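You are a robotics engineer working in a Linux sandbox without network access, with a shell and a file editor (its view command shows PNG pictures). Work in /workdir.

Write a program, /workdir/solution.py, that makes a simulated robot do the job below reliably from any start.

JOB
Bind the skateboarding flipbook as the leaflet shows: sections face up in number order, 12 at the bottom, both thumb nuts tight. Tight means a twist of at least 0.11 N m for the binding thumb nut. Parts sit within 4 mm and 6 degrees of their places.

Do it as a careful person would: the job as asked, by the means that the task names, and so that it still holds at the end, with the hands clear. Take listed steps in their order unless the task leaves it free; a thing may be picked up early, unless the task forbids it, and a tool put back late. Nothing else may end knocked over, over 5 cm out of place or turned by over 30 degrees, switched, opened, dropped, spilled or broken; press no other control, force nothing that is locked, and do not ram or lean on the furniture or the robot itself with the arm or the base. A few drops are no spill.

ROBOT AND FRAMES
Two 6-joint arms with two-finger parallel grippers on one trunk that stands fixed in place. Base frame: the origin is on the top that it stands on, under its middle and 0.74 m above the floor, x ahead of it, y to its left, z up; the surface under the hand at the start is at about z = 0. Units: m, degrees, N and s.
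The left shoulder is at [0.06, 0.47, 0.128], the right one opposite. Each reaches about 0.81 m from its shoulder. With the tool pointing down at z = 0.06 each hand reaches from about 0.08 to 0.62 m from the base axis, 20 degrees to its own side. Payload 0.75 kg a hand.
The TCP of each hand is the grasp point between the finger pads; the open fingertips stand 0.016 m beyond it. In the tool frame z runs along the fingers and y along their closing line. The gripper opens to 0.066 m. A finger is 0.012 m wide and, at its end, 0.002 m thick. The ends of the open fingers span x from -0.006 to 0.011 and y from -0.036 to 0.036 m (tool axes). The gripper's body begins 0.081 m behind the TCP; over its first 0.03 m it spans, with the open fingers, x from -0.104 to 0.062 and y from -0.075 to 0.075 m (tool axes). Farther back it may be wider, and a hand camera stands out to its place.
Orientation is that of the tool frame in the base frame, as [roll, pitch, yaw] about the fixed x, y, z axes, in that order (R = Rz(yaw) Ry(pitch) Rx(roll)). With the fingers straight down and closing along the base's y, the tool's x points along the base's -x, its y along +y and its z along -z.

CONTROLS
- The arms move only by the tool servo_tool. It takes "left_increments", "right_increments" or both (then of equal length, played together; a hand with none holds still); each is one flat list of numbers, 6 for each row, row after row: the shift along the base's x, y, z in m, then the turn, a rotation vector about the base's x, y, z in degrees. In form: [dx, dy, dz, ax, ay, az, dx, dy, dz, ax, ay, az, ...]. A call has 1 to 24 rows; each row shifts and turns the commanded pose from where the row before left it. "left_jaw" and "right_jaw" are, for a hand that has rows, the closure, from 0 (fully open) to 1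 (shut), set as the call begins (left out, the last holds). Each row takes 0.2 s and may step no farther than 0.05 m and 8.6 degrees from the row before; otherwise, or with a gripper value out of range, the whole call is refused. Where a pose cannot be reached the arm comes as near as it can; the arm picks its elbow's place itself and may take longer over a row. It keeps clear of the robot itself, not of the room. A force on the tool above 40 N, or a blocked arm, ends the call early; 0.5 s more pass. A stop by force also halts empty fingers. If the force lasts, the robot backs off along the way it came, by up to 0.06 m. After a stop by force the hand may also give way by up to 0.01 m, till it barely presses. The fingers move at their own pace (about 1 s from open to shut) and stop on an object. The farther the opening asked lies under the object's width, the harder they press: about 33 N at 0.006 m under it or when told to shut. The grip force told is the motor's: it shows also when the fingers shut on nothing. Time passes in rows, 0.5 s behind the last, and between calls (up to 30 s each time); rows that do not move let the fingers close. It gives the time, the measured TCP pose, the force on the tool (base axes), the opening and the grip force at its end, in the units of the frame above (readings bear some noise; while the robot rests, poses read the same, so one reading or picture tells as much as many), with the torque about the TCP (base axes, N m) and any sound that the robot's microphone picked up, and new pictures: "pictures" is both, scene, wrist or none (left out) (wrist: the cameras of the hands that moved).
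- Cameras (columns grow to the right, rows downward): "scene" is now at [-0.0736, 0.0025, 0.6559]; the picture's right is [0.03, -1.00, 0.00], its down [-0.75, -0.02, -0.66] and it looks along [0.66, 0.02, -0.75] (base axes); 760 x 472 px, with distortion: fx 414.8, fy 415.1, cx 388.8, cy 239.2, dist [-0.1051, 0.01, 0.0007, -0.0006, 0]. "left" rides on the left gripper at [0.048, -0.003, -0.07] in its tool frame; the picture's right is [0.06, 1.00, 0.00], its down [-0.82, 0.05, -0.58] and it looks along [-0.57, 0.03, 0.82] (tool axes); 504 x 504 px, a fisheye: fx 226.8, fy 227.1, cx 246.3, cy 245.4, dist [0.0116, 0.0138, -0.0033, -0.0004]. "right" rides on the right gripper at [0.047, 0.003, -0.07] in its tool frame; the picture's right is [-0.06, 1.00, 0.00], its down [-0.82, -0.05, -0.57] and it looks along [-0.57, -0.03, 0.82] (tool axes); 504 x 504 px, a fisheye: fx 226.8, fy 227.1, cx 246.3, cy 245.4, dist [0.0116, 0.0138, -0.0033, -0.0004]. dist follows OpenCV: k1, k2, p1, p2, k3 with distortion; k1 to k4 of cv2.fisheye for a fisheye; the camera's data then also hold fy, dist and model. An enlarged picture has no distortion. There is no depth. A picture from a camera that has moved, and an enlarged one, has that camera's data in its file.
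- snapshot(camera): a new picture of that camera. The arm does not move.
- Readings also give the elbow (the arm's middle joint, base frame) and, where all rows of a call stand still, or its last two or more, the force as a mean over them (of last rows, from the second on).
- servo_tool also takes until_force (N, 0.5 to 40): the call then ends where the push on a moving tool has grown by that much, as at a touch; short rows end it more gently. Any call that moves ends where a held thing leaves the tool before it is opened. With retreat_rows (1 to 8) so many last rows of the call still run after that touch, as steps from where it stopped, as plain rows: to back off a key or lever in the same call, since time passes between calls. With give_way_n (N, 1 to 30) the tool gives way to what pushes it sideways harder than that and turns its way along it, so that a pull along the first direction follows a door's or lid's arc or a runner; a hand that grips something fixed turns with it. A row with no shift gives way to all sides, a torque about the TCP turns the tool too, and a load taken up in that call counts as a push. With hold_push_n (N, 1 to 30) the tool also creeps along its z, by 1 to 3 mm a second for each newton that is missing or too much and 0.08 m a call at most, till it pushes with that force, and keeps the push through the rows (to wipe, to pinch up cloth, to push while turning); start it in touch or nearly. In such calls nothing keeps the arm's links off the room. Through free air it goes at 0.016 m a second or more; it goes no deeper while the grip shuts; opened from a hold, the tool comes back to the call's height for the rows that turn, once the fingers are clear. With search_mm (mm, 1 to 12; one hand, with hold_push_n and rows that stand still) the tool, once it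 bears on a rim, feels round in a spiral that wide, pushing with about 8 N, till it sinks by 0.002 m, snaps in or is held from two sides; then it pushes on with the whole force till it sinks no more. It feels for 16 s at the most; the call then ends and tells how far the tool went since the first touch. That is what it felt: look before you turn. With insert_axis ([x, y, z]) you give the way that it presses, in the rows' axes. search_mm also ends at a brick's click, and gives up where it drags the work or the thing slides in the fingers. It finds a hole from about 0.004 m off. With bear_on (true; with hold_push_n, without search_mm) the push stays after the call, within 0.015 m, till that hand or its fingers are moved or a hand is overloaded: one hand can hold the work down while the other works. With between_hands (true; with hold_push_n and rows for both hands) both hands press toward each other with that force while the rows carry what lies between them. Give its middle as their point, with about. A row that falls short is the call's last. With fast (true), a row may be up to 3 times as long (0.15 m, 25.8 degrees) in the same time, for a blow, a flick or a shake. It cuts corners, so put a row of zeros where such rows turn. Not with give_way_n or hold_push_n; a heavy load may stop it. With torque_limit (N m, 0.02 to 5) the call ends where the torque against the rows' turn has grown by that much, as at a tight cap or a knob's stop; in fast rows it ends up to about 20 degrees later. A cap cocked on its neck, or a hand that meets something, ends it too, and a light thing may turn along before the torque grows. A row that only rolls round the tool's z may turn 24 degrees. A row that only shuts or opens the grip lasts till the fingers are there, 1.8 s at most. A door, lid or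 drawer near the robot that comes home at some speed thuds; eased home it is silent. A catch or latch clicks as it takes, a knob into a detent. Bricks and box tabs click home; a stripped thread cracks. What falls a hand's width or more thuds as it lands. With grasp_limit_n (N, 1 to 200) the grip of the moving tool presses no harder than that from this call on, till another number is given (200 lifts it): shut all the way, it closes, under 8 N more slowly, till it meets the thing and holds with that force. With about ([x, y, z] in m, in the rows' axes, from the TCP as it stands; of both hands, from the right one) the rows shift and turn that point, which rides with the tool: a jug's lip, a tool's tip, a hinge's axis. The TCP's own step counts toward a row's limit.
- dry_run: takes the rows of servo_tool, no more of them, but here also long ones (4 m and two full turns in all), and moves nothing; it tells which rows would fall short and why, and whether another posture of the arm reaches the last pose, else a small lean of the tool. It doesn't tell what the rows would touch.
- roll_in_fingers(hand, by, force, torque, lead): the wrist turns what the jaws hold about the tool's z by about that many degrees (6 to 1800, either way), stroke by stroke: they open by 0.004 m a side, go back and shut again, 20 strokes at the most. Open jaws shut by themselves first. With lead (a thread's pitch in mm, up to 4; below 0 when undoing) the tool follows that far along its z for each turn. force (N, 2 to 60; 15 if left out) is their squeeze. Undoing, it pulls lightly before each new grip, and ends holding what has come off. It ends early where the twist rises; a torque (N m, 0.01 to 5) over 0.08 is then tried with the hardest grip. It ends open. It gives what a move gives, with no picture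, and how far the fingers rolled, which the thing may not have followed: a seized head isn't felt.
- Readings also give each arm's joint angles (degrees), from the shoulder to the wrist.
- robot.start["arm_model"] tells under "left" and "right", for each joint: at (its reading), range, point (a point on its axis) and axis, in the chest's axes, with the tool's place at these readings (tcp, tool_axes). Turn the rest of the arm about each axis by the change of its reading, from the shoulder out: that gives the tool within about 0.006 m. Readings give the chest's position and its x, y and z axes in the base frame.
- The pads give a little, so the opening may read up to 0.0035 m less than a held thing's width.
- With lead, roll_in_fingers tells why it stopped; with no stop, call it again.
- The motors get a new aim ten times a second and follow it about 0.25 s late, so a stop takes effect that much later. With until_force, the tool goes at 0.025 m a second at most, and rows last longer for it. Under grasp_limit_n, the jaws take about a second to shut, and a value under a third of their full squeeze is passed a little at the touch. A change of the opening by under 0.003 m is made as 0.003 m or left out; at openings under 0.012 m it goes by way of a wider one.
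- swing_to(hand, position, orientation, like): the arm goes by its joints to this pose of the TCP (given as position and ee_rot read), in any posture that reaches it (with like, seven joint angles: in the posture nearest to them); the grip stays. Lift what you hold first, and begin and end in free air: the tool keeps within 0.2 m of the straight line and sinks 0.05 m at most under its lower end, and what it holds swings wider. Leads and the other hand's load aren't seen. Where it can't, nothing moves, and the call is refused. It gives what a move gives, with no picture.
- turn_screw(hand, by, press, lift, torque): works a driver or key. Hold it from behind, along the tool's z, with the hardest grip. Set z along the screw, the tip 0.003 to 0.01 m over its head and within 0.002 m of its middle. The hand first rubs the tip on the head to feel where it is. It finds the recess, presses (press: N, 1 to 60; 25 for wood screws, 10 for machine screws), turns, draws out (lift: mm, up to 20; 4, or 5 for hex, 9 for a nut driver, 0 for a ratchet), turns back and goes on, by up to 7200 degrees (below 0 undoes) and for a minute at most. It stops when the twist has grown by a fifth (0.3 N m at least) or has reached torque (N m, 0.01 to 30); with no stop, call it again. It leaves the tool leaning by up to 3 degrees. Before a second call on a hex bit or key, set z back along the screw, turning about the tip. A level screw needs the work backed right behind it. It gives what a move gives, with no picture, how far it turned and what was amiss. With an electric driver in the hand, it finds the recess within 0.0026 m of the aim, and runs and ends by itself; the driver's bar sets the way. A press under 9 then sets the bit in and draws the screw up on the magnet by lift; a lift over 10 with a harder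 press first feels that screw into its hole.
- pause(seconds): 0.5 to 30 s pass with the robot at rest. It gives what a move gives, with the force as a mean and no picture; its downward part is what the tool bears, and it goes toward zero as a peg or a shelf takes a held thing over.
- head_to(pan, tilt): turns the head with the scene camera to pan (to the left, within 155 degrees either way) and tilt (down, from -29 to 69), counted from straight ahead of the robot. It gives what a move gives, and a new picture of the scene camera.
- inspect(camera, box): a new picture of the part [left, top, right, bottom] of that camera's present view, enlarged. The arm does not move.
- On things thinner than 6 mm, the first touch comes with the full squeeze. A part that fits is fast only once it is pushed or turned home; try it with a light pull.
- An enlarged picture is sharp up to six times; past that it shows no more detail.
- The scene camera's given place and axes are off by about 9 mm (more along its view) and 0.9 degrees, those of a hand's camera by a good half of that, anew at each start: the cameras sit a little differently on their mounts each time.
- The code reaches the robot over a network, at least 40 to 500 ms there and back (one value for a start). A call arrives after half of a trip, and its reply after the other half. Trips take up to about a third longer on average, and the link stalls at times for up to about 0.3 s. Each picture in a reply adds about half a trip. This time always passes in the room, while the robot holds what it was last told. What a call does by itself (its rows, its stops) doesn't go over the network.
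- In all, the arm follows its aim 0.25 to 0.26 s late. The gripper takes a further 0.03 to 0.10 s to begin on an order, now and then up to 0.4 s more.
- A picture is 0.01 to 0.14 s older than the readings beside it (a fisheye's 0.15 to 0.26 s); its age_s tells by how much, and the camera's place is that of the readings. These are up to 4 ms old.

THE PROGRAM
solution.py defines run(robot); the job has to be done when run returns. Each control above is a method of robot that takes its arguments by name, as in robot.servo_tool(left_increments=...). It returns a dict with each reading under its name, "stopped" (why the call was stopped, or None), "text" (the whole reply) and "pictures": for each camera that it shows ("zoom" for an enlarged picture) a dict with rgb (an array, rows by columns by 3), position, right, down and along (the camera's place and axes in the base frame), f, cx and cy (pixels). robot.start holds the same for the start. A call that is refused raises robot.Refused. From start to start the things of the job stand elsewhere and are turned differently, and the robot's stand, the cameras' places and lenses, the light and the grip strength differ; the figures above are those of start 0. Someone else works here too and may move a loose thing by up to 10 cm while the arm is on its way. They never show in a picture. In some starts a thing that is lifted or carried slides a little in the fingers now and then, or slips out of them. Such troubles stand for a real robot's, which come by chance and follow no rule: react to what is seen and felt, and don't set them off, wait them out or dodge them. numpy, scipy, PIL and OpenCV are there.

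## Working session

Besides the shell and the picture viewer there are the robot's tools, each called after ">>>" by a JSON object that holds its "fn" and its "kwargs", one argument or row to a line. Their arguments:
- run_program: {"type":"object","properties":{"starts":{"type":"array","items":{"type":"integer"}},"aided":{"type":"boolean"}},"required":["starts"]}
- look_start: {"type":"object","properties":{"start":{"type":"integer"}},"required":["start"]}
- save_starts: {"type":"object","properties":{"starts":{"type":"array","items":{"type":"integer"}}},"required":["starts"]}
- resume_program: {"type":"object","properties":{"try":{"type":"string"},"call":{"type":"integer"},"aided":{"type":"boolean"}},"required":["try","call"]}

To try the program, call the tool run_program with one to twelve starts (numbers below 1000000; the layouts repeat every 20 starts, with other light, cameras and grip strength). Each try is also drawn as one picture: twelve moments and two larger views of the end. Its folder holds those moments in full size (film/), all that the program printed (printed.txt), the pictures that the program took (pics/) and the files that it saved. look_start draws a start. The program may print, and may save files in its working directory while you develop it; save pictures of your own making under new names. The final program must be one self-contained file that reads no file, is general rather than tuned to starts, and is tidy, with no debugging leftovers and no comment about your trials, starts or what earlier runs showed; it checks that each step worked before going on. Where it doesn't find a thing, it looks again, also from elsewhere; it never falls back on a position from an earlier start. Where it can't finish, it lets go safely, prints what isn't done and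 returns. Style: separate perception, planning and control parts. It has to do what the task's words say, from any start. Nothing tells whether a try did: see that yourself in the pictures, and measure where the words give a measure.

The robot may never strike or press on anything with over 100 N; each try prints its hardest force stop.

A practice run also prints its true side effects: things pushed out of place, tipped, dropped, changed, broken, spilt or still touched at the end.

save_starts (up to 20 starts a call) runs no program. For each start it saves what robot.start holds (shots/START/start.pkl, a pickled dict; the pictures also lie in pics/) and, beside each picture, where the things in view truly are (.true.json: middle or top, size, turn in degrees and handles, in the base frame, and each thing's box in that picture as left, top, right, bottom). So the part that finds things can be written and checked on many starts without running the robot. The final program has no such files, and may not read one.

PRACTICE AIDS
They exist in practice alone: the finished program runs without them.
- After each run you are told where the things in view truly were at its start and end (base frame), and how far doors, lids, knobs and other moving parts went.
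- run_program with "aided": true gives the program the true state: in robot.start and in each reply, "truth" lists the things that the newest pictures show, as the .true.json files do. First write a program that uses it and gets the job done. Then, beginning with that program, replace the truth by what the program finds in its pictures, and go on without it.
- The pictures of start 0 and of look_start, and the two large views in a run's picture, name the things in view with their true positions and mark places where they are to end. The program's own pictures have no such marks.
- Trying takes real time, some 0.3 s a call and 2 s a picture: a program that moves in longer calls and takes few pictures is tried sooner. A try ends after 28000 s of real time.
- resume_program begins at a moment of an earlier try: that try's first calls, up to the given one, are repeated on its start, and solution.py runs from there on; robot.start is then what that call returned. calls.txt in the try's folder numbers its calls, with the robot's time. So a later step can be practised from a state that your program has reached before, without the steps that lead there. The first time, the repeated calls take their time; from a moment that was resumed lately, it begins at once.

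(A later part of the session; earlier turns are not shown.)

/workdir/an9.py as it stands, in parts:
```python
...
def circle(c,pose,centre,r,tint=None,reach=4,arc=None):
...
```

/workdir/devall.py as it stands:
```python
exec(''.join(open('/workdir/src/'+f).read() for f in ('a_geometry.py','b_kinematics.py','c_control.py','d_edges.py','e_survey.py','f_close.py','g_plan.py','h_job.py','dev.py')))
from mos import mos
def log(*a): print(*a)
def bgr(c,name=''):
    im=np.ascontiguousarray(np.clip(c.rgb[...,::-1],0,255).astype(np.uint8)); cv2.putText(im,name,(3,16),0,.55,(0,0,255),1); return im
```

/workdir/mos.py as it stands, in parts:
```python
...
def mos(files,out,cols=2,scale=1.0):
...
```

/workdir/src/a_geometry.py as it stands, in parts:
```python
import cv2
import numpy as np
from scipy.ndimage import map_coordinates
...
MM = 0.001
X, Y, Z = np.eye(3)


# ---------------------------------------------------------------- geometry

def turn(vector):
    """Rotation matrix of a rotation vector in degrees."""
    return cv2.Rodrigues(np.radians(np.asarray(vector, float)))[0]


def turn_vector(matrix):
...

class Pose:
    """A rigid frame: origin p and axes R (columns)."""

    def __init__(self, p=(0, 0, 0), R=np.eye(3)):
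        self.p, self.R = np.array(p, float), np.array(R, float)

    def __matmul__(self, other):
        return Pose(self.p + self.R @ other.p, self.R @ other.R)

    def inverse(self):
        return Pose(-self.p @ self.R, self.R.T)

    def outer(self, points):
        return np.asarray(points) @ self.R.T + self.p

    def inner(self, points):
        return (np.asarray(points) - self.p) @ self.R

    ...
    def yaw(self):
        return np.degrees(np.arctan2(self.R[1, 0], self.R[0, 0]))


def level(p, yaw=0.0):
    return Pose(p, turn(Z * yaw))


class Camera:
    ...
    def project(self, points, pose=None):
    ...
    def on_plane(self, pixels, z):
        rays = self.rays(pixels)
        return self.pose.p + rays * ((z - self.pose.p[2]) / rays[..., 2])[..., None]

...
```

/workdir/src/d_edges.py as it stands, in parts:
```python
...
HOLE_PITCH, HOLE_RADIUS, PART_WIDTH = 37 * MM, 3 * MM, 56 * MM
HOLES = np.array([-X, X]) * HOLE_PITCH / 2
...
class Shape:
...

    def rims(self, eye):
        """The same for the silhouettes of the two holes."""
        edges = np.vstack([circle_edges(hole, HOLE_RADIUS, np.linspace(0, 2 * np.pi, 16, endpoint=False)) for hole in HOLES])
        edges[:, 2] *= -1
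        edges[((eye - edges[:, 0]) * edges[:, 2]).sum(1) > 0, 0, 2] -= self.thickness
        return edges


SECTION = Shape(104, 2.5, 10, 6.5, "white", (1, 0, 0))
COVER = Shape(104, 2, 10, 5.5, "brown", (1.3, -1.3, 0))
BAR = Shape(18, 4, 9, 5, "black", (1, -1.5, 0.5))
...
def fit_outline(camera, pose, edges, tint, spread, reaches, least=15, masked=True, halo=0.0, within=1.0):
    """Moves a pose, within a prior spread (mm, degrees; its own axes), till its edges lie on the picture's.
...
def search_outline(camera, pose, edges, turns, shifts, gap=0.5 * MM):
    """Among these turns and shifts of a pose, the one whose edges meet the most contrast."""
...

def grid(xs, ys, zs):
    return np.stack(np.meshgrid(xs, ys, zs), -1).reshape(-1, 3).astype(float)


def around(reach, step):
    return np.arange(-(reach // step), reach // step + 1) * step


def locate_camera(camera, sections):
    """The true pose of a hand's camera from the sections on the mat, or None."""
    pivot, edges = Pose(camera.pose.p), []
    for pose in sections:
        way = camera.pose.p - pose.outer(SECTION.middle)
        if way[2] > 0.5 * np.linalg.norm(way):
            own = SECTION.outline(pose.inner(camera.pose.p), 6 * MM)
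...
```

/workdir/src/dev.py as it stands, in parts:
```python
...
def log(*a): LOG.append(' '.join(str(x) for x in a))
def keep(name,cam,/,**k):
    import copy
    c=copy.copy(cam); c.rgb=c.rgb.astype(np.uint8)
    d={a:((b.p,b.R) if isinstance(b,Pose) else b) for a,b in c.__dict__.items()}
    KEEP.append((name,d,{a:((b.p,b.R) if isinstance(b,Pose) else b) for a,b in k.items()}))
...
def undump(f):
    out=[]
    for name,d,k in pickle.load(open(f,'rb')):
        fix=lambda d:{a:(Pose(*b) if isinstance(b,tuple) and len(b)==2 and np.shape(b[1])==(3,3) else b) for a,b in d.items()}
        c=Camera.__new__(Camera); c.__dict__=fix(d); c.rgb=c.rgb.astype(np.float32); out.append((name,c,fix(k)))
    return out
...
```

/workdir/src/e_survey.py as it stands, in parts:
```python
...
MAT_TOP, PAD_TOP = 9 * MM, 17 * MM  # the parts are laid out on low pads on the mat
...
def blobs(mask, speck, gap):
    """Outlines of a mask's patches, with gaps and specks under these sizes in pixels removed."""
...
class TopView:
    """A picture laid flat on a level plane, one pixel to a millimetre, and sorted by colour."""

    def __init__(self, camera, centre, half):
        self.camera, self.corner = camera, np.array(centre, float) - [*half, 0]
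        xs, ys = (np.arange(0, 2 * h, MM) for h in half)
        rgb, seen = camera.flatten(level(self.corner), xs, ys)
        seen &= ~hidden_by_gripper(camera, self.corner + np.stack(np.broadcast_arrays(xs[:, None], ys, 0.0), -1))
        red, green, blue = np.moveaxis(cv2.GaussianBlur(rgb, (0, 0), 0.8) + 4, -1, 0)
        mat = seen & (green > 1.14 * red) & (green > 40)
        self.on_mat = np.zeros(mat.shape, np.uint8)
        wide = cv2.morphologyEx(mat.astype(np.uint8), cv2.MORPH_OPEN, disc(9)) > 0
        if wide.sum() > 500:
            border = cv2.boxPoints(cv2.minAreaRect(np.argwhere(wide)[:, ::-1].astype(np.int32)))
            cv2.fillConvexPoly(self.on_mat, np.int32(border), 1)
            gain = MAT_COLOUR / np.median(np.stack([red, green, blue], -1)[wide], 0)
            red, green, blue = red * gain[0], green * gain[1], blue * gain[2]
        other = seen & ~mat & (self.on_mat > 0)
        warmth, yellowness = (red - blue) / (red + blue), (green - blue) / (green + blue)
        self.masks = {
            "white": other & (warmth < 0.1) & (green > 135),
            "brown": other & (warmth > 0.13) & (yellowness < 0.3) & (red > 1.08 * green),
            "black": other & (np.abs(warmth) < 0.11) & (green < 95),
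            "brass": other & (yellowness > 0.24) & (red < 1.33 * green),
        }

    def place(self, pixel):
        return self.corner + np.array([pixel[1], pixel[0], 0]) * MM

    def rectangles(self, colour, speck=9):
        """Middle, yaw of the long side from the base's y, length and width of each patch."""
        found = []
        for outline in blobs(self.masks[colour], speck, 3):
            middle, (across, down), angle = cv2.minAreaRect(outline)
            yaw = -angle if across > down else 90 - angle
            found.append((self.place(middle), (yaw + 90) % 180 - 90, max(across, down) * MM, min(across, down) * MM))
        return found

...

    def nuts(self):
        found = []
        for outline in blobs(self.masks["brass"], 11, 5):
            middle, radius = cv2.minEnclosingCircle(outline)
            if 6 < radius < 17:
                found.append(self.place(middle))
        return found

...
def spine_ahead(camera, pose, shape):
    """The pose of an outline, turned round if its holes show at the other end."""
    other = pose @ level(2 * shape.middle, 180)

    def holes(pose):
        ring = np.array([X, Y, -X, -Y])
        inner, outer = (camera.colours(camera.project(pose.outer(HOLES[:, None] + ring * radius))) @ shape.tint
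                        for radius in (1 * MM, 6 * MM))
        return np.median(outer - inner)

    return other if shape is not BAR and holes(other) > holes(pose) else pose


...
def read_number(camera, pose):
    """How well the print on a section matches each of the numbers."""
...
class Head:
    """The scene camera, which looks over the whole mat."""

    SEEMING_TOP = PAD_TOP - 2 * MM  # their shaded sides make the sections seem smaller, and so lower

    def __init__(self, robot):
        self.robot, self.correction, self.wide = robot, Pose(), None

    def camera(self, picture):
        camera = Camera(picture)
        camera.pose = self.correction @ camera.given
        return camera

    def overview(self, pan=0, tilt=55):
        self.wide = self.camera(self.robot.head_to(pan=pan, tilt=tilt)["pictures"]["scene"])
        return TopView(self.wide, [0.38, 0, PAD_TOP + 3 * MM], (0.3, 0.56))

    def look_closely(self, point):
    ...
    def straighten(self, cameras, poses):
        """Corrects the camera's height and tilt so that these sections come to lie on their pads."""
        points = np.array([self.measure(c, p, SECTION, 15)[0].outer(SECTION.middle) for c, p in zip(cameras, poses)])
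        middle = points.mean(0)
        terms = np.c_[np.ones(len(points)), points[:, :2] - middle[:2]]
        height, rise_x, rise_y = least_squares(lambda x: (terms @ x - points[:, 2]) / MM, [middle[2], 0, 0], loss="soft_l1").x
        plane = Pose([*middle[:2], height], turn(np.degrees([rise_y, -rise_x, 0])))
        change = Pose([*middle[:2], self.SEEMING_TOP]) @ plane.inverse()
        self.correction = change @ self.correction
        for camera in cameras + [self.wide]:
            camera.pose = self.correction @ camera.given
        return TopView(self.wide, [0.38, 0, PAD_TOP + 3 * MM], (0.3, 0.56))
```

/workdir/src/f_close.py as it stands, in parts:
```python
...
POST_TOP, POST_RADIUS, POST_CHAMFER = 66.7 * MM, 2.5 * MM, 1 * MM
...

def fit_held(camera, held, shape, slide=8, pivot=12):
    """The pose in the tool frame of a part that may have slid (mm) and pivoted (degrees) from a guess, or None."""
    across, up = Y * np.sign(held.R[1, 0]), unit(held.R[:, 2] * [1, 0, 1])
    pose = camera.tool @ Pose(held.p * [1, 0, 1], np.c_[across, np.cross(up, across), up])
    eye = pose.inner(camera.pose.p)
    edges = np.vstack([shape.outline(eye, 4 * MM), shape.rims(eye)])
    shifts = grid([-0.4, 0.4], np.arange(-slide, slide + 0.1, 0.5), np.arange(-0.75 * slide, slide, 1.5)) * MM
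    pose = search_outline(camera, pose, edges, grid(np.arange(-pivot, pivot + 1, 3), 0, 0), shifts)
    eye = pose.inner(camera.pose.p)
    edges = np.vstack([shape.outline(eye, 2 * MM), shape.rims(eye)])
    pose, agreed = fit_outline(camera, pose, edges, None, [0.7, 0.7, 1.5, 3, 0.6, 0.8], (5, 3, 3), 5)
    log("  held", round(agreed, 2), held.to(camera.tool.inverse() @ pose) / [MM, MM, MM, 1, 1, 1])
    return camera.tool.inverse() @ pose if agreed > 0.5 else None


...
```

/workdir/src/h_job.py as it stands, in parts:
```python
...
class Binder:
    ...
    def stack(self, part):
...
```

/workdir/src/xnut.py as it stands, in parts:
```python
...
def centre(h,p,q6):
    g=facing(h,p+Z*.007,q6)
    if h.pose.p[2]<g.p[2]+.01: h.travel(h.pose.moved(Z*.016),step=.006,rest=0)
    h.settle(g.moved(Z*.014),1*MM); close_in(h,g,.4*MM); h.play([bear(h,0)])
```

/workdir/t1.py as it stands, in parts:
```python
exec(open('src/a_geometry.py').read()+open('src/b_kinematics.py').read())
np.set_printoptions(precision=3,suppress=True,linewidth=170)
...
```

View /workdir/pics/a.png

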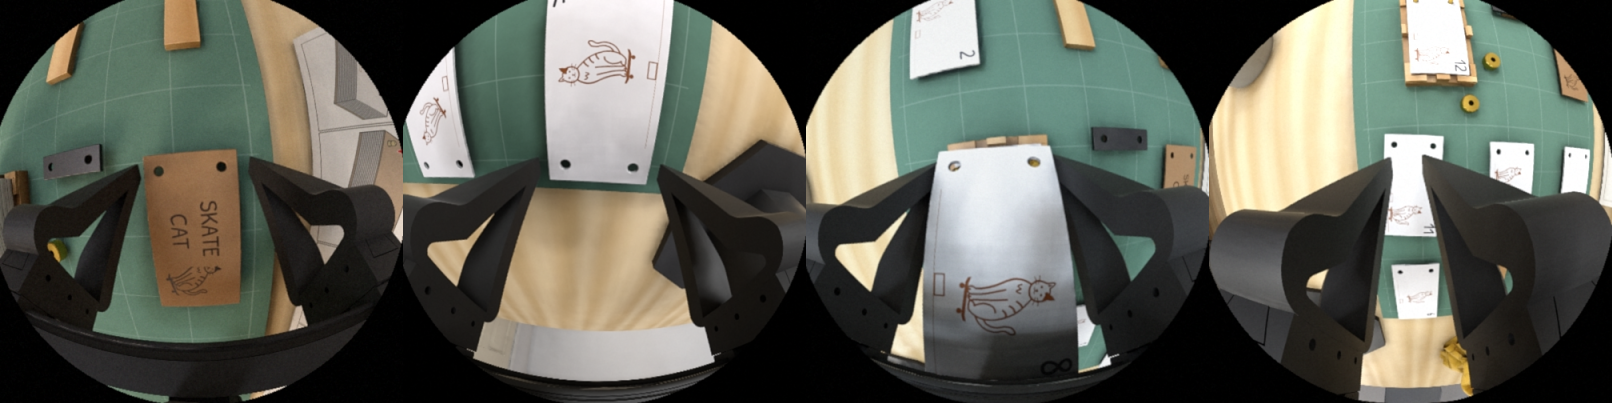

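```bash
cd /workdir/runs; grep -rhi "short" --include=printed.txt --include=log.txt . | cut -c1-330 | awk '{k=$0; gsub(/[-0-9.]+/,"",k); if(!(k in s)){s[k]=1; print}}' | head -12; grep -A14 "== front cover" 026_start43/log.txt | cut -c1-150;  grep -B1 -A8 "RETRY" 026_start59/log.txt | cut -c1-120 | head -30
```

```text
right hand would fall short: row 1 (row 1: joint 6 at its end (1 is at the shoulder); short by 0.008 m and 80.0 degrees; another posture of the arm reaches the last pose)
{'text': "left hand would fall short: row 2 (row 2: the arm would meet the robot's body; short by 0.006 m and 0.0 degrees; no clear posture reaches the last pose from here; it does with the tool turned by [0.0, 15.0, 0.0] degrees about the base axes)", 'left hand would fall short': "row 2 (row 2: the arm would meet the robot's b
{'text': "left hand would fall short: row 2 (row 2: the arm would meet the robot's body; short by 0.039 m and 0.0 degrees; no clear posture reaches the last pose from here; it does with the tool turned by [21.0, 20.0, -7.0] degrees about the base axes)", 'left hand would fall short': "row 2 (row 2: the arm would meet the robot's
left 0.175 0.347 (-20, 'ok', np.float64(0.242), 19, 21) (-10, 'ok', np.float64(0.217), 27, 21) (0, 'short', np.float64(0.193), 24, 240) (10, 'short', np.float64(0.171), 19, 242) (20, 'short', np.float64(0.151), 16, 242)
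left 0.175 0.397 (-20, 'short', np.float64(0.204), 25, 161) (-10, 'short', np.float64(0.185), 22, 161) (0, 'short', np.float64(0.167), 19, 161) (10, 'short', np.float64(0.153), 16, 162) (20, 'short', np.float64(0.144), 14, 162)
left 0.12 0.347 (-20, 'ok', np.float64(0.221), 8, 21) (-10, 'short', np.float64(0.194), 13, 240) (0, 'short', np.float64(0.166), 19, 241) (10, 'short', np.float64(0.14), 13, 242) (20, 'short', np.float64(0.115), 9, 162)
right 0.175 0.347 (-20, 'ok', np.float64(0.242), 19, 21) (-10, 'ok', np.float64(0.217), 27, 21) (0, 'short', np.float64(0.193), 24, 241) (10, 'short', np.float64(0.171), 19, 242) (20, 'short', np.float64(0.151), 16, 243)
right 0.175 0.397 (-20, 'short', np.float64(0.204), 25, 163) (-10, 'short', np.float64(0.185), 22, 163) (0, 'short', np.float64(0.167), 19, 163) (10, 'short', np.float64(0.153), 16, 163) (20, 'short', np.float64(0.144), 14, 163)
== front cover right 30 399 523.0
  lying 1.0
card [ 0.01 -0.11 -0.28  0.    0.   -0.04]
  lying 1.0
card [0.11 0.24 0.01 0.   0.   0.02]
down [-0.17 -0.48 -0.16  0.19 -0.28  0.47]
  held 0.93 [-0.33  0.22  0.48  0.07 -0.04  0.21]
  held 0.95 [ 0.08  0.11 -0.11  0.41  0.1   0.32]
  tips 0.88
over True [-0.11 -0.34 -0.6  -0.16 -0.13  0.15]
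on [ 0.23  0.66  0.27  0.26 -0.38  0.14] [-0.7, -2.5, 3.0]
  held 0.77 [-0.12 -0.08  0.41 -0.03 -0.55 -0.05]
sunk [5.24 5.45] ([0.308, -0.05, 0.064], -91.0, 0)
done ([0.31, -0.05, 0.056], -90.0, 0)
== spine bar left 20 433 567.7
sunk [0.3  0.36] ([0.26, 0.003, 0.072], -91.0, 6)
RETRY
  held 0.89 [ 0.06 -0.01 -0.14  0.04 -0.68 -0.07]
  tips 1.0
posts [-0.09 -0.93  0.18  0.    0.   -0.66] [261.24  35.02  63.91]
over True [-0.02  0.13  1.18 -0.26  0.2   0.32]
on [0.61 0.48 2.35 0.23 0.02 0.33] [-0.6, -3.9, 0.4]
  held 0.79 [-0.01  0.02  0.05  0.09 -0.15  0.07]
sunk [6.79 6.85] ([0.258, 0.0, 0.061], -91.0, 0)
done ([0.259, 0.001, 0.026], -90.0, 0)
--
sunk [-0.42 -0.25] ([0.259, 0.003, 0.067], -91.0, 1)
RETRY
  held 0.95 [-0.07 -0.02 -0.16 -0.11  0.26 -0.08]
  tips 1.0
posts [ 0.4  -0.6  -0.02  0.    0.    0.04] [261.08  35.84  63.81]
over True [ 0.22 -0.27  0.14  0.08 -0.2  -0.01]
on [ 0.51  0.74  1.62  0.18 -0.39  0.43] [1.7, 1.6, 2.7]
  held 0.82 [-0.    0.02  0.24  0.05 -0.34  0.03]
sunk [6.37 6.68] ([0.258, 0.0, 0.061], -91.0, 0)
done ([0.259, 0.001, 0.037], -91.0, 0)
```

```bash
cd /workdir; python - <<'E'
exec(open('devall.py').read())
ims=[]
K=undump('runs/026_start43/keep.pkl')
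D=[(n,c,k) for n,c,k in K if n=='done']
for i in (0,2,5,8,9,11,12,13):
    n,c,k=D[i]; ims.append(bgr(c,k['name']))
mos(ims,'pics/a.png',4,0.8)
E
```

```text
(no output)
```

View /workdir/pics/a.png

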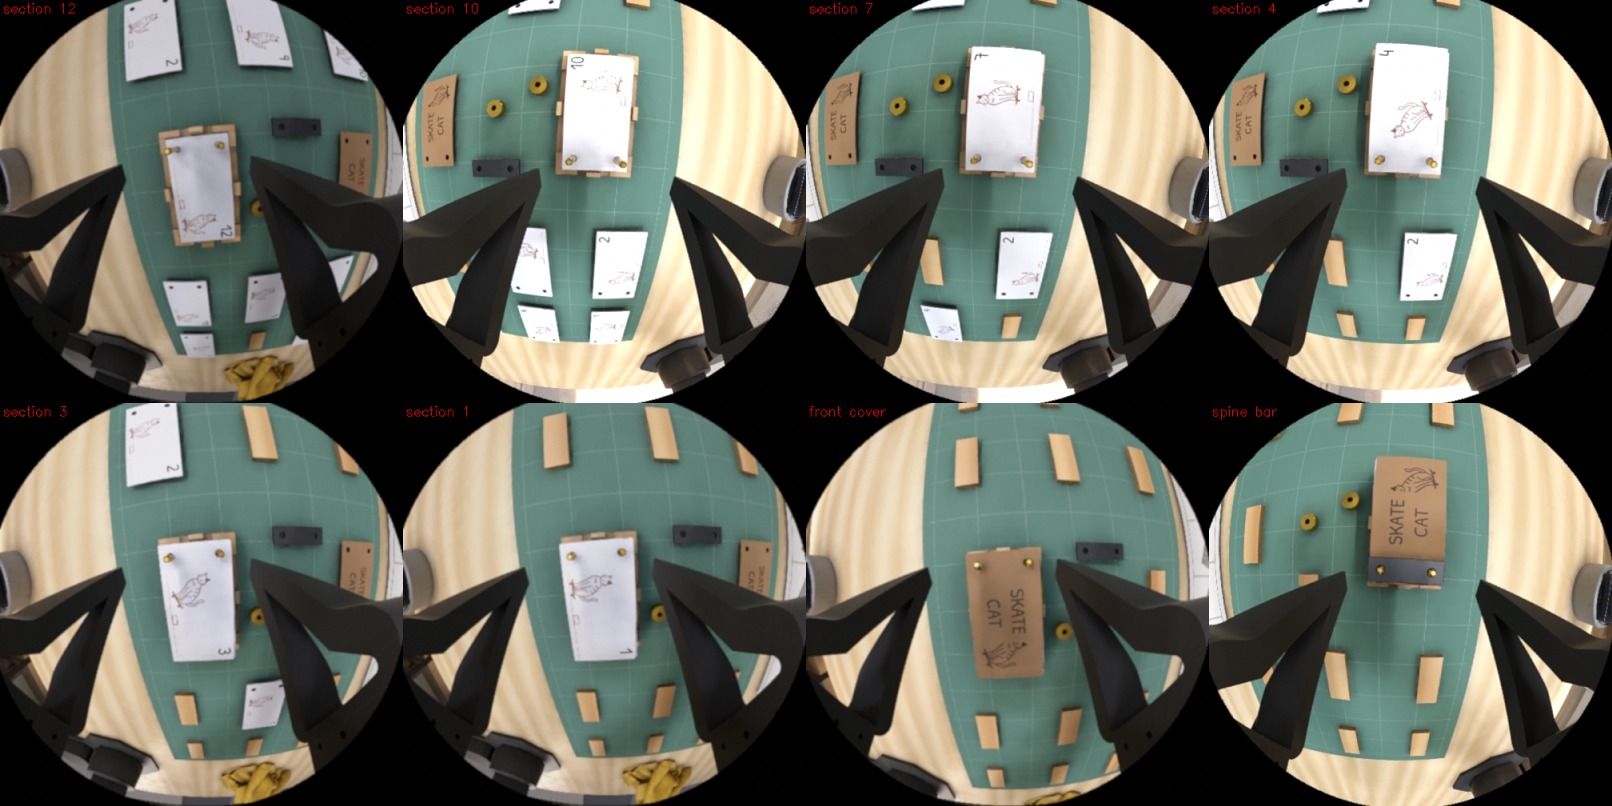

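```bash
cd /workdir/runs; python - <<'E'
import glob,re
def nums(s): return [float(x) for x in re.findall(r'-?\d+\.?\d*(?:e-?\d+)?',s)]
n=0
for d in sorted(glob.glob('026_*')+glob.glob('013_*')):
    k=0
    try: L=open(d+'/log.txt').read().split('\n')
    except: continue
    for l in L:
        if l.startswith('done'):
            v=nums(l); z=[.02625+.0025*i for i in range(12)]+[.056,.059]; n+=1
            if len(v)>4 and (abs(v[2]-z[k])>.0016 or v[4]>1): print(d,k,l)
            k+=1
print(n)
E
grep -B16 -A2 "MOVED 202" 026_start46/log.txt | cut -c1-120; grep -h "^sunk" 026_*/log.txt | python -c "
import sys,re,numpy as np
v=np.array([[float(x) for x in re.findall(r'-?\d+\.?\d*',l)][:7] for l in sys.stdin]); m=v[:,:2].mean(1); o=np.argsort(m); np.set_printoptions(suppress=True); print(v[o][:22]); print(len(v))"
```

```text
026_start46 3 done ([0.31, -0.049, 0.052], -89.0, 20)
233
on [-0.31  2.27 -3.56  1.12  0.04 -0.42] [3.0, -4.5, 12.4]
  held 0.84 [ 0.1  -0.05 -0.89 -0.34 -4.27 -0.11]
sunk [0.4  0.59] ([0.31, -0.052, 0.065], -89.0, 3)
on [ 0.53 -0.98  2.1  -3.14 -0.23 -1.01] [3.5, -2.9, 4.9]
  held 0.82 [  4.92  -0.21  -5.92  -0.48 -17.41  -0.43]
sunk [2.06 2.56] ([0.31, -0.049, 0.052], -89.0, 21)
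done ([0.31, -0.049, 0.052], -89.0, 20)
== section 8 right 20 186 251.4
  lying 1.0
card [-0.09  0.44 -0.73  0.    0.    0.05]
  lying 1.0
card [-0.02  0.02  0.33  0.    0.    0.02]
down [ 0.92  0.33  0.95  0.47 -0.2   0.91]
  held 0.97 [-0.5  -1.45  0.07  0.24 -1.14 -0.73]
  held 0.93 [-0.06 -0.03  0.07  0.02  0.16  0.03]
  tips 0.9
MOVED 202 1 section 9 [0.31, -0.049, 0.053] [0.31, -0.049, 0.034] -90.0 0
over True [ 0.33  0.07  0.37  0.05 -0.12  0.14]
on [ 0.11 -0.49  0.91 -0.07 -0.13  0.28] [2.0, 2.4, 3.7]
[[ -0.44   -0.83    0.26    0.052   0.068 -90.      1.   ]
 [ -0.24   -0.51    0.31    0.053   0.068 -90.      1.   ]
 [ -0.42   -0.25    0.259   0.003   0.067 -91.      1.   ]
 [  0.18    0.2     0.31   -0.053   0.065 -90.      3.   ]
 [  0.3     0.36    0.26    0.003   0.072 -91.      6.   ]
 [  0.4     0.59    0.31   -0.052   0.065 -89.      3.   ]
 [  0.65    0.83    0.308  -0.047   0.072 -91.      6.   ]
 [  0.8     1.81    0.259   0.051   0.066 -92.      4.   ]
 [  2.06    2.56    0.31   -0.049   0.052 -89.     21.   ]
 [  2.85    2.92    0.21    0.001   0.065 -90.      0.   ]
 [  2.96    3.03    0.309   0.      0.065 -90.      1.   ]
 [  3.69    3.84    0.31   -0.05    0.063 -90.      1.   ]
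 [  3.9     3.92    0.31   -0.049   0.063 -90.      0.   ]
 [  4.11    3.82    0.309  -0.051   0.064 -90.      1.   ]
 [  3.98    4.02    0.31    0.05    0.063 -89.      0.   ]
 [  4.12    3.99    0.311  -0.049   0.064 -90.      0.   ]
 [  3.87    4.27    0.309  -0.05    0.064 -90.      1.   ]
 [  4.14    4.01    0.309  -0.049   0.064 -90.      0.   ]
 [  4.32    3.89    0.309  -0.008   0.065 -90.      2.   ]
 [  4.19    4.11    0.309  -0.05    0.063 -90.      0.   ]
 [  4.07    4.25    0.309   0.05    0.063 -90.      0.   ]
 [  4.01    4.32    0.308  -0.05    0.064 -91.      1.   ]]
142
```

```bash
cd /workdir/runs; for d in 026_*; do awk -v d=${d: -2} '/^==/{h=$2" "$3" "$4" "$5} /^over False/{o=$0; getline; print d,h,"|",o,"|",substr($0,1,45)}' $d/log.txt; done | cut -c1-150; for n in 49 57 43; do grep "^== sec" 026_start$n/log.txt | awk '{printf "%d ", $6-p; p=$6}'; echo; done
```

```text
42 nut right [-0.87 -0.5 | over False [ 0.95  1.27  3.06  0.14 -0.    0.17] | on [ 1.09  1.17 -1.55  0.47 -0.15  0.17] [([0
46 section 9 left 20 | over False [-0.35  1.31  0.5   0.22 -0.27 -0.14] | on [-0.31  2.27 -3.56  1.12  0.04 -0.42] [3.0
49 section 11 right 20 | over False [ 0.98 -0.73 -2.63 -0.14 -0.05  0.05] | on [-0.01 -0.31  8.43 -0.83  0.53  0.68] [3.2
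49 section 9 left 20 | over False [ 0.75  1.13  0.23  0.06 -0.37 -0.06] | on [ 0.31 -0.18 -0.24  0.17 -0.18 -0.49] [1.5
49 section 1 right 20 | over False [ 0.32  0.27  2.52  0.18 -0.2   0.18] | on [ 0.05  0.34 -0.02  0.08 -0.1   0.2 ] [1.7
49 front cover right 30 | over False [ 1.04 -0.05  0.72 -0.25 -0.27  0.2 ] | on [ 0.09 -1.26 -0.89 -0.25 -0.44  0.3 ] [0.7
50 section 12 right 20 | over False [ 1.58  0.47  3.14 -0.11 -0.46  0.12] | on [-0.19  0.17  1.31 -0.53  0.11  0.86] [1.4
50 section 11 right 20 | over False [-0.22 -0.99  0.81  0.01  0.01  0.06] | on [ 0.72 -0.14  1.12  0.39 -0.2   0.18] [0.7
50 section 10 left 20 | over False [-0.49  0.96  0.47  0.24  0.24 -0.24] | on [ 0.38 -0.18  1.67 -0.32 -0.11 -0.33] [-2.
50 section 4 left 20 | over False [-0.01  1.01  0.06  0.32 -0.23 -0.11] | on [-0.35  0.15 -0.19  0.4   0.06 -0.37] [1.3
51 nut right [0.97 0.26 | over False [ 1.33 -0.63 -2.83 -0.18 -0.3   0.01] | on [ 0.97 -0.04  0.91 -0.13 -0.18  0.29] [([0
52 section 12 right 20 | over False [ 0.61 -0.85  0.01  0.08  0.1  -0.21] | on [-0.39 -0.18  2.51 -0.31  0.39  0.52] [2.3
57 section 12 right 20 | over False [ 1.48  1.1   2.5   0.42 -0.34 -0.  ] | on [ 1.15 -0.7   0.49 -0.16  0.11  0.53] [3.0
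57 section 11 right 20 | over False [ 0.86  0.3   3.22  0.41 -0.46 -0.17] | on [ 0.07 -0.96  0.49 -0.14 -0.21  0.22] [2.3
57 section 10 left 20 | over False [ 0.26  1.08  0.75  0.24 -0.26 -0.11] | on [-0.64 -0.17 -0.28  0.05  0.21 -0.65] [1.0
57 section 6 right 20 | over False [ 1.16  0.48  0.42 -0.02 -0.15 -0.07] | on [-0.87 -3.39 -3.81 -1.62  0.54  0.7 ] [6.9
57 section 4 left 20 | over False [ 0.48  1.17 -0.1   0.16  0.01  0.  ] | on [ 0.4   0.69  1.35  0.08  0.   -0.37] [-0.
57 section 3 right 20 | over False [ 1.2   0.31  1.38  0.04 -0.35 -0.02] | on [-0.12 -0.37  3.32 -0.52 -0.08  0.61] [3.5
57 nut left [-0.71 0.71 | over False [ 1.45  0.11  0.91  0.09 -0.32  0.04] | on [-0.63  0.92  0.11  0.66  0.23 -0.11] [([0
59 section 8 right 20 | over False [ 1.39  1.1   0.68  0.06 -0.15  0.02] | on [-0.9  -1.61 -5.19 -0.83  0.26  0.36] [-0.
59 nut right [-0.87 0.5 | over False [ 0.51  0.13  2.66 -0.1  -0.27  0.12] | on [ 0.08 -0.7  -3.75 -0.28 -0.17  0.12] [([0
55 36 34 61 37 35 27 27 35 28 28 30 
55 35 42 39 33 40 27 51 28 40 40 35 
55 26 34 27 29 27 26 30 27 36 28 30 
```

```bash
cd /workdir/runs; python - <<'E'
import glob,re,numpy as np
def nums(s): return [float(x) for x in re.findall(r'-?\d+\.?\d*(?:e-?\d+)?',s)]
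for d in sorted(glob.glob('026_*')+glob.glob('013_*')):
    k=0; pz={}; tops=[]
    try: L=open(d+'/log.txt').read().split('\n')
    except: continue
    for i,l in enumerate(L):
        if l.startswith('=='): h=l[:28]; k=0; side='left' if 'left' in l else 'right'
        if l.startswith('  held'):
            v=nums(l); k+=1
            if k<3 and (max(abs(v[1]),abs(v[3]))>2 or abs(v[5])>3 or v[0]<.7): print(d,h,k,l)
        if l.startswith('posts ['): pz[side]=nums(l)[-1]
        if l.startswith('stroke'): tops.append(nums(L[i-1])[3])
        if l.startswith('TWIST'): print('     ',d[-2:],pz,tops[0],tops[-1],round(tops[0]-tops[-1],1),len(tops)); tops=[]
E
```

```text
013_start3 == section 6 right 20 239 31 1   held 0.68 [-0.67 -2.01 -1.32  1.5  -5.2   0.01]
013_start3 == section 6 right 20 239 31 2   held 0.9 [-0.9   0.42  1.63 -0.37  4.03 -1.11]
013_start4 == spine bar right 20 471 76 1   held 0.99 [-0.4  -0.16  0.51  0.28 -4.63  0.1 ]
013_start4 == spine bar right 20 471 76 2   held 0.78 [ 0.36 -0.05 -0.31 -0.13 -3.46 -0.07]
013_start5 == spine bar left 20 427 594 2   held 0.65 [ 0.18 -0.02  0.12  0.07 -4.62  0.11]
013_start6 == section 3 right 20 316 56 2   held 0.81 [-0.42 -0.04  0.14 -0.33  4.13  0.6 ]
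      42 {'right': 66.69, 'left': 65.13} 78.78 74.54 4.2 10
      42 {'right': 66.69, 'left': 65.13} 78.74 73.61 5.1 10
026_start43 == spine bar left 20 433 567 2   held 0.67 [ 0.05  0.32  0.35  0.36 -3.36  0.2 ]
      43 {'right': 66.81, 'left': 65.04} 77.82 74.95 2.9 9
      43 {'right': 66.81, 'left': 65.04} 78.37 74.3 4.1 9
026_start46 == spine bar left 20 453 629 2   held 0.62 [-0.58  0.34  1.64 -0.21 -1.39  0.26]
      46 {'right': 66.61, 'left': 66.09} 79.45 74.87 4.6 10
      46 {'right': 66.61, 'left': 66.09} 79.12 74.4 4.7 10
      47 {'right': 66.82, 'left': 65.44} 79.14 74.65 4.5 9
      47 {'right': 66.82, 'left': 65.44} 79.24 74.25 5.0 9
      49 {'right': 66.85, 'left': 65.26} 79.9 75.66 4.2 10
      49 {'right': 66.85, 'left': 65.26} 79.82 78.99 0.8 10
      51 {'right': 64.13, 'left': 64.72} 76.91 71.78 5.1 10
      51 {'right': 64.13, 'left': 64.72} 76.43 74.06 2.4 6
026_start53 == section 12 right 20 55 68 2   held 0.91 [-0.15 -0.04  0.09  0.15  4.    0.49]
      57 {'right': 66.74, 'left': 64.53} 77.52 73.23 4.3 9
      57 {'right': 66.74, 'left': 64.53} 77.49 71.93 5.6 10
026_start59 == spine bar left 20 498 633 1   held 0.94 [ 0.96  0.87 -1.03  0.1   3.6  -0.85]
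026_start59 == spine bar left 20 498 633 2   held 0.58 [-0.15 -0.06  0.71  0.15 -3.44  0.07]
      59 {'right': 63.92, 'left': 65.54} 78.08 72.66 5.4 11
      59 {'right': 63.92, 'left': 65.54} 78.02 72.7 5.3 10
```

```bash
cd /workdir; mkdir -p old/src2; cp src/*.py old/src2/; python - <<'E'
def sub(p,*pairs):
    s=open(p).read()
    for a,b in pairs:
        assert s.count(a)==1,(p,a,s.count(a))
        s=s.replace(a,b)
    open(p,'w').write(s)
sub('src/a_geometry.py',
('import cv2\n','''"""Binds the flipbook: sections 12 to 1, front cover and spine bar over the posts, then both thumb nuts."""
from itertools import chain, product

import cv2
'''),
('''X, Y, Z = np.eye(3)
''','''X, Y, Z = np.eye(3)


class Unfinished(Exception):
    """The job can't be carried on."""


class Slipped(Exception):
    """What a hand held has left its fingers."""
'''),
('''        return np.degrees(np.arctan2(self.R[1, 0], self.R[0, 0]))
''','''        return np.degrees(np.arctan2(self.R[1, 0], self.R[0, 0]))

    @property
    def tilt(self):
        return np.degrees(np.arccos(min(self.R[2, 2], 1)))
'''),
('''class Pose:''','''def grid(xs, ys, zs):
    return np.stack(np.meshgrid(xs, ys, zs), -1).reshape(-1, 3).astype(float)


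def around(reach, step):
    return np.arange(-(reach // step), reach // step + 1) * step


def aside(shift):
    """The level length of a shift."""
    return np.linalg.norm(np.asarray(shift)[..., :2], axis=-1)


class Pose:'''))
sub('src/d_edges.py',
('''def grid(xs, ys, zs):
    return np.stack(np.meshgrid(xs, ys, zs), -1).reshape(-1, 3).astype(float)


def around(reach, step):
    return np.arange(-(reach // step), reach // step + 1) * step


''',''),
('''    def rims(self, eye):''','''    def corners(self, border=0.0):
        return self.middle + np.array([X + Y, X - Y, -X - Y, Y - X]) * (np.array([PART_WIDTH, self.length, 0]) / 2 + border)

    def turned_round(self, pose):
        return pose @ level(2 * self.middle, 180)

    def rims(self, eye):'''))
sub('src/e_survey.py',
('''        self.camera, self.corner = camera, np.array(centre, float) - [*half, 0]
''','''        self.camera, self.corner = camera, np.array([*(centre[:2] - np.array(half)), self.HEIGHT])
'''),
('''sorted by colour."""

''','''sorted by colour."""

    HEIGHT = PAD_TOP + 3 * MM

'''),
('''        other = seen & ~mat & (self.on_mat > 0)
''','''        other = seen & ~mat
'''),
('''        found = []
        for outline in blobs(self.masks[colour], speck, 3):''','''        found = []
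        for outline in blobs(self.masks[colour] & self.on_mat, speck, 3):'''),
('''        for outline in blobs(self.masks["brass"], 11, 5):''','''        for outline in blobs(self.masks["brass"] & self.on_mat, 11, 5):'''),
('''    def nuts(self):''','''    def strays(self, shape, known, count):
        """Poses in which a part would best explain its colour outside the known outlines, best first."""
        mask = self.masks[shape.colour]
        weight = np.where(mask, 1, -1).astype(np.float32)
        for corners in known:
            flat = self.camera.on_plane(self.camera.project(corners), self.HEIGHT) - self.corner
            inside = cv2.fillConvexPoly(np.zeros_like(self.on_mat), np.int32(flat[:, 1::-1] / MM), 1)
            weight[mask & (inside > 0)] = 0
        yaws, places, scores = np.arange(-90, 90, 5), grid(*[around(70, 1)] * 2, 0) * MM, []
        for yaw in yaws:
            beyond = (np.abs(level(0 * Z, yaw).inner(places))[:, :2] - [PART_WIDTH / 2, shape.length / 2]).max(1).reshape(141, 141).T
            face, border = np.float32(beyond < 0), np.float32((beyond > 3 * MM) & (beyond < 9 * MM))
            scores.append(cv2.filter2D(weight, -1, face / face.sum()) - cv2.filter2D(weight.clip(0), -1, border / border.sum()))
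        best, found = np.max(scores, 0), []
        while len(found) < count and best.max() > 0.15:
            row, column = np.unravel_index(best.argmax(), best.shape)
            yaw = yaws[np.argmax([score[row, column] for score in scores])]
            found.append(level(self.place((column, row)), yaw) @ Pose(-shape.middle))
            log("  stray", best.max(), found[-1].p, yaw)
            cv2.circle(best, (int(column), int(row)), 50, 0, cv2.FILLED)
        return found

    def nuts(self):'''),
('''    other = pose @ level(2 * shape.middle, 180)
''','''    other = shape.turned_round(pose)
'''),
('''        camera.pose = self.correction @ camera.given
        return camera

    def overview(self, pan=0, tilt=55):
        self.wide = self.camera(self.robot.head_to(pan=pan, tilt=tilt)["pictures"]["scene"])
        return TopView(self.wide, [0.38, 0, PAD_TOP + 3 * MM], (0.3, 0.56))
''','''        camera.pose = camera.given @ self.correction
        return camera

    def top_view(self):
        return TopView(self.wide, [0.36, 0], (0.3, 0.56))

    def overviews(self):
        """The table from one way of looking after the other."""
        for pan, tilt in self.WAYS:
            self.wide = self.camera(self.robot.head_to(pan=pan, tilt=tilt)["pictures"]["scene"])
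            keep("overview", self.wide)
            yield self.top_view()
'''),
('''and so lower
''','''and so lower
    WAYS = ((0, 55), (14, 51), (-14, 51), (0, 62))
'''),
('''        self.correction = change @ self.correction
        for camera in cameras + [self.wide]:
            camera.pose = self.correction @ camera.given
        return TopView(self.wide, [0.38, 0, PAD_TOP + 3 * MM], (0.3, 0.56))''','''        self.correction = self.wide.given.inverse() @ change @ self.wide.pose
        for camera in cameras + [self.wide]:
            camera.pose = camera.given @ self.correction
        return self.top_view()'''))
sub('src/f_close.py',
('''def fit_held(''','''def shows_number(camera, pose, number):
    """Whether a part in this pose bears this number; parts without one always do."""
    if number is None:
        return True
    scores = read_number(camera, pose)
    log("  number", number, scores.argmax() + 1, round(scores[number - 1], 2), round(scores.max(), 2))
    return scores[number - 1] > max(0.4, scores.max() - 0.03)


def seek_lying(camera, guess, shape, number, heights):
    """A part that lies anyhow, tilted too, with its middle at about one of these heights near a guess, or None."""
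    edges = shape.outline(guess.inner(camera.pose.p), 5 * MM) - [shape.middle, 0 * Z, 0 * Z]
    middle, yaws, shifts = guess.outer(shape.middle), grid(0, 0, around(18, 3)), grid(*[around(18, 2)] * 2, 0) * MM
    fits = []
    for height, pitch, roll in product(heights, around(18, 9), around(12, 12)):
        start = level([*middle[:2], height], guess.yaw) @ Pose(R=turn([pitch, roll, 0]))
        start = search_outline(camera, start, edges[::2], yaws, shifts, 1.5 * MM)
        fits.append(fit_outline(camera, start, edges, None, [3, 3, 5, 5, 5, 3], (7, 4, 3), 8))
    for pose, agreed in sorted(fits, key=lambda fit: -fit[1])[:12]:
        pose = spine_ahead(camera, pose @ Pose(-shape.middle), shape)
        log("  sought", round(agreed, 2), pose.outer(shape.middle) / MM, round(pose.yaw, 1), round(pose.tilt, 1))
        for pose in (pose, shape.turned_round(pose)):
            if agreed > (0.5 if number else 0.7) and shows_number(camera, pose, number):
                return pose
    return None


def fit_held('''))
E
python - <<'E'
import os; os.chdir('/workdir')
exec(open('devall.py').read())
import glob
def log(*a): pass
R=[]
for d in sorted(glob.glob('runs/026_*')):
    for n,c,k in undump(d+'/keep.pkl'):
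        if n!='done': continue
        name=k['name']; shape=SECTION if 'sec' in name else COVER if 'cov' in name else BAR
        exp=level([*k['posts'].p[:2],k['posts'].p[2]-POST_TOP+k['top']],k['posts'].yaw)
        pose,ag=fit_outline(c,exp,shape.outline(exp.inner(c.pose.p)),shape.tint,[3,3,3,2,2,2],(8,5,3,3),10,halo=.5)
        pose2,ag2=fit_outline(c,exp,shape.outline(exp.inner(c.pose.p)),None,[3,3,3,2,2,2],(6,4,3,3),8,halo=.5)
        sc=read_number(c,pose) if shape is SECTION else np.ones(12); num=int(name.split()[1]) if shape is SECTION else 1
        own=sc[num-1]; oth=np.delete(sc,num-1).max()
        R.append((d[-2:],name,ag,ag2,aside(pose.outer(HOLES)-exp.outer(HOLES)).max()/MM,(pose.p-exp.p)[2]/MM,pose.tilt,own,own-oth,aside(pose2.outer(HOLES)-exp.outer(HOLES)).max()/MM,(pose2.p-exp.p)[2]/MM))
for key in ('sec','cov','bar'):
    v=np.array([r[2:] for r in R if key in r[1]]); print(key,len(v)); print(np.percentile(v,[0,3,50,97,100],axis=0))
for r in sorted(R,key=lambda r:r[2])[:5]: print(r[:2],np.array(r[2:]))
for r in sorted([r for r in R if 'sec' in r[1]],key=lambda r:r[8])[:5]: print(r[:2],np.array(r[2:]))
E
```

```text
sec 118
[[ 0.6   0.69  0.13 -5.44  0.11  0.12 -0.37  0.06 -6.33]
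 [ 0.71  0.89  0.25 -2.61  0.18  0.37 -0.13  0.22 -5.35]
 [ 0.89  0.97  1.39  1.98  1.44  0.94  0.17  0.77 -0.63]
 [ 1.    1.    5.43 10.48  6.14  0.97  0.29  1.54  1.48]
 [ 1.    1.    6.01 12.23  7.37  0.98  0.31  3.34  6.56]]
cov 8
[[ 0.89  0.82  1.16 -1.09  0.18  1.    0.    0.21 -2.59]
 [ 0.9   0.82  1.21 -1.    0.24  1.    0.    0.3  -2.18]
 [ 0.92  0.92  2.09  2.36  0.6   1.    0.    1.52  0.29]
 [ 0.99  0.95  3.5   6.78  1.31  1.    0.    3.13  2.75]
 [ 0.99  0.96  3.59  7.51  1.36  1.    0.    3.19  3.08]]
bar 8
[[ 0.55  0.82  1.78  0.22  0.23  1.    0.    0.25 -3.61]
 [ 0.55  0.83  1.8   0.26  0.23  1.    0.    0.28 -3.31]
 [ 0.58  0.87  2.62  0.68  0.44  1.    0.    0.71  0.45]
 [ 0.61  0.94  3.73  3.41  0.76  1.    0.    1.83  2.82]
 [ 0.61  0.95  3.8   3.54  0.8   1.    0.    2.01  3.19]]
('46', 'spine bar') [0.55 0.88 3.8  2.88 0.23 1.   0.   0.85 1.43]
('51', 'spine bar') [0.55 0.84 2.26 0.49 0.8  1.   0.   0.25 0.82]
('57', 'spine bar') [0.55 0.82 2.13 0.87 0.23 1.   0.   1.13 0.56]
('43', 'spine bar') [ 0.57  0.89  2.99  0.44  0.59  1.    0.    0.61 -3.61]
('47', 'spine bar') [0.59 0.84 1.78 0.45 0.28 1.   0.   0.61 0.33]
('57', 'section 12') [ 0.84  0.96  2.98  8.76  2.89  0.16 -0.37  1.56 -0.33]
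('59', 'section 12') [ 0.86  0.96  3.69  5.88  1.74  0.12 -0.3   1.78 -0.  ]
('57', 'section 11') [ 0.69  0.93  2.92 12.23  5.42  0.38 -0.2   0.24 -4.94]
('52', 'section 12') [ 0.88  0.97  2.66  8.66  3.81  0.4  -0.16  0.98 -0.23]
('49', 'section 12') [ 0.86  0.96  3.85  6.88  3.28  0.4  -0.1   0.8  -0.26]
```

```bash
cd /workdir; cat > an14.py <<'E'
exec(open('devall.py').read())
import glob
def log(*a): pass
R=[]
for d in sorted(glob.glob('runs/026_*')):
    for n,c,k in undump(d+'/keep.pkl'):
        if n!='done': continue
        name=k['name']; shape=SECTION if 'sec' in name else COVER if 'cov' in name else BAR
        exp=level([*k['posts'].p[:2],k['posts'].p[2]-POST_TOP+k['top']],k['posts'].yaw)
        pose,ag=fit_outline(c,exp,shape.outline(exp.inner(c.pose.p)),None,[1.5,1.5,.5,.2,.2,1],(6,4,3,3),8,halo=.5,within=1.2)
        sc=read_number(c,pose) if shape is SECTION else np.ones(12); num=int(name.split()[1]) if shape is SECTION else 1
        own=sc[num-1]; oth=np.delete(sc,num-1).max()
        R.append((d[-2:],name,ag,aside(pose.outer(HOLES)-exp.outer(HOLES)).max()/MM,(pose.p-exp.p)[2]/MM,pose.tilt,own,own-oth))
for key in ('sec','cov','bar'):
    v=np.array([r[2:] for r in R if key in r[1]]); print(key,len(v)); print(np.percentile(v,[0,3,50,97,100],axis=0))
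for r in sorted(R,key=lambda r:r[2])[:4]: print(r[:2],np.array(r[2:]))
for r in sorted([r for r in R if 'sec' in r[1]],key=lambda r:r[7])[:5]: print(r[:2],np.array(r[2:]))
E
python an14.py
```

```text
sec 118
[[ 0.65  0.08 -0.84  0.    0.84  0.07]
 [ 0.85  0.21 -0.74  0.01  0.86  0.1 ]
 [ 0.97  0.72 -0.05  0.08  0.95  0.18]
 [ 1.    1.59  0.5   0.28  0.97  0.28]
 [ 1.    4.91  0.66  0.38  0.98  0.31]]
cov 8
[[ 0.84  0.26 -0.2   0.09  1.    0.  ]
 [ 0.85  0.3  -0.19  0.09  1.    0.  ]
 [ 0.94  1.25  0.45  0.19  1.    0.  ]
 [ 0.97  2.7   0.92  0.37  1.    0.  ]
 [ 0.97  2.83  0.96  0.39  1.    0.  ]]
bar 8
[[ 0.8   0.24 -0.41  0.    1.    0.  ]
 [ 0.81  0.28 -0.36  0.    1.    0.  ]
 [ 0.88  0.61  0.07  0.01  1.    0.  ]
 [ 0.96  1.66  0.43  0.03  1.    0.  ]
 [ 0.98  1.8   0.47  0.03  1.    0.  ]]
('46', 'section 9') [0.65 4.91 0.13 0.1  0.88 0.15]
('43', 'spine bar') [ 0.8   0.72 -0.41  0.03  1.    0.  ]
('43', 'section 6') [ 0.81  0.79 -0.61  0.15  0.96  0.16]
('43', 'section 7') [ 0.84  1.71 -0.37  0.07  0.92  0.12]
('46', 'section 8') [ 0.94  0.8  -0.74  0.34  0.93  0.07]
('59', 'section 8') [ 0.97  1.6  -0.19  0.14  0.93  0.08]
('49', 'section 8') [ 0.97  0.7  -0.1   0.15  0.94  0.09]
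('42', 'section 8') [0.99 0.43 0.02 0.07 0.94 0.09]
('43', 'section 8') [ 0.91  0.46 -0.84  0.38  0.94  0.1 ]
```

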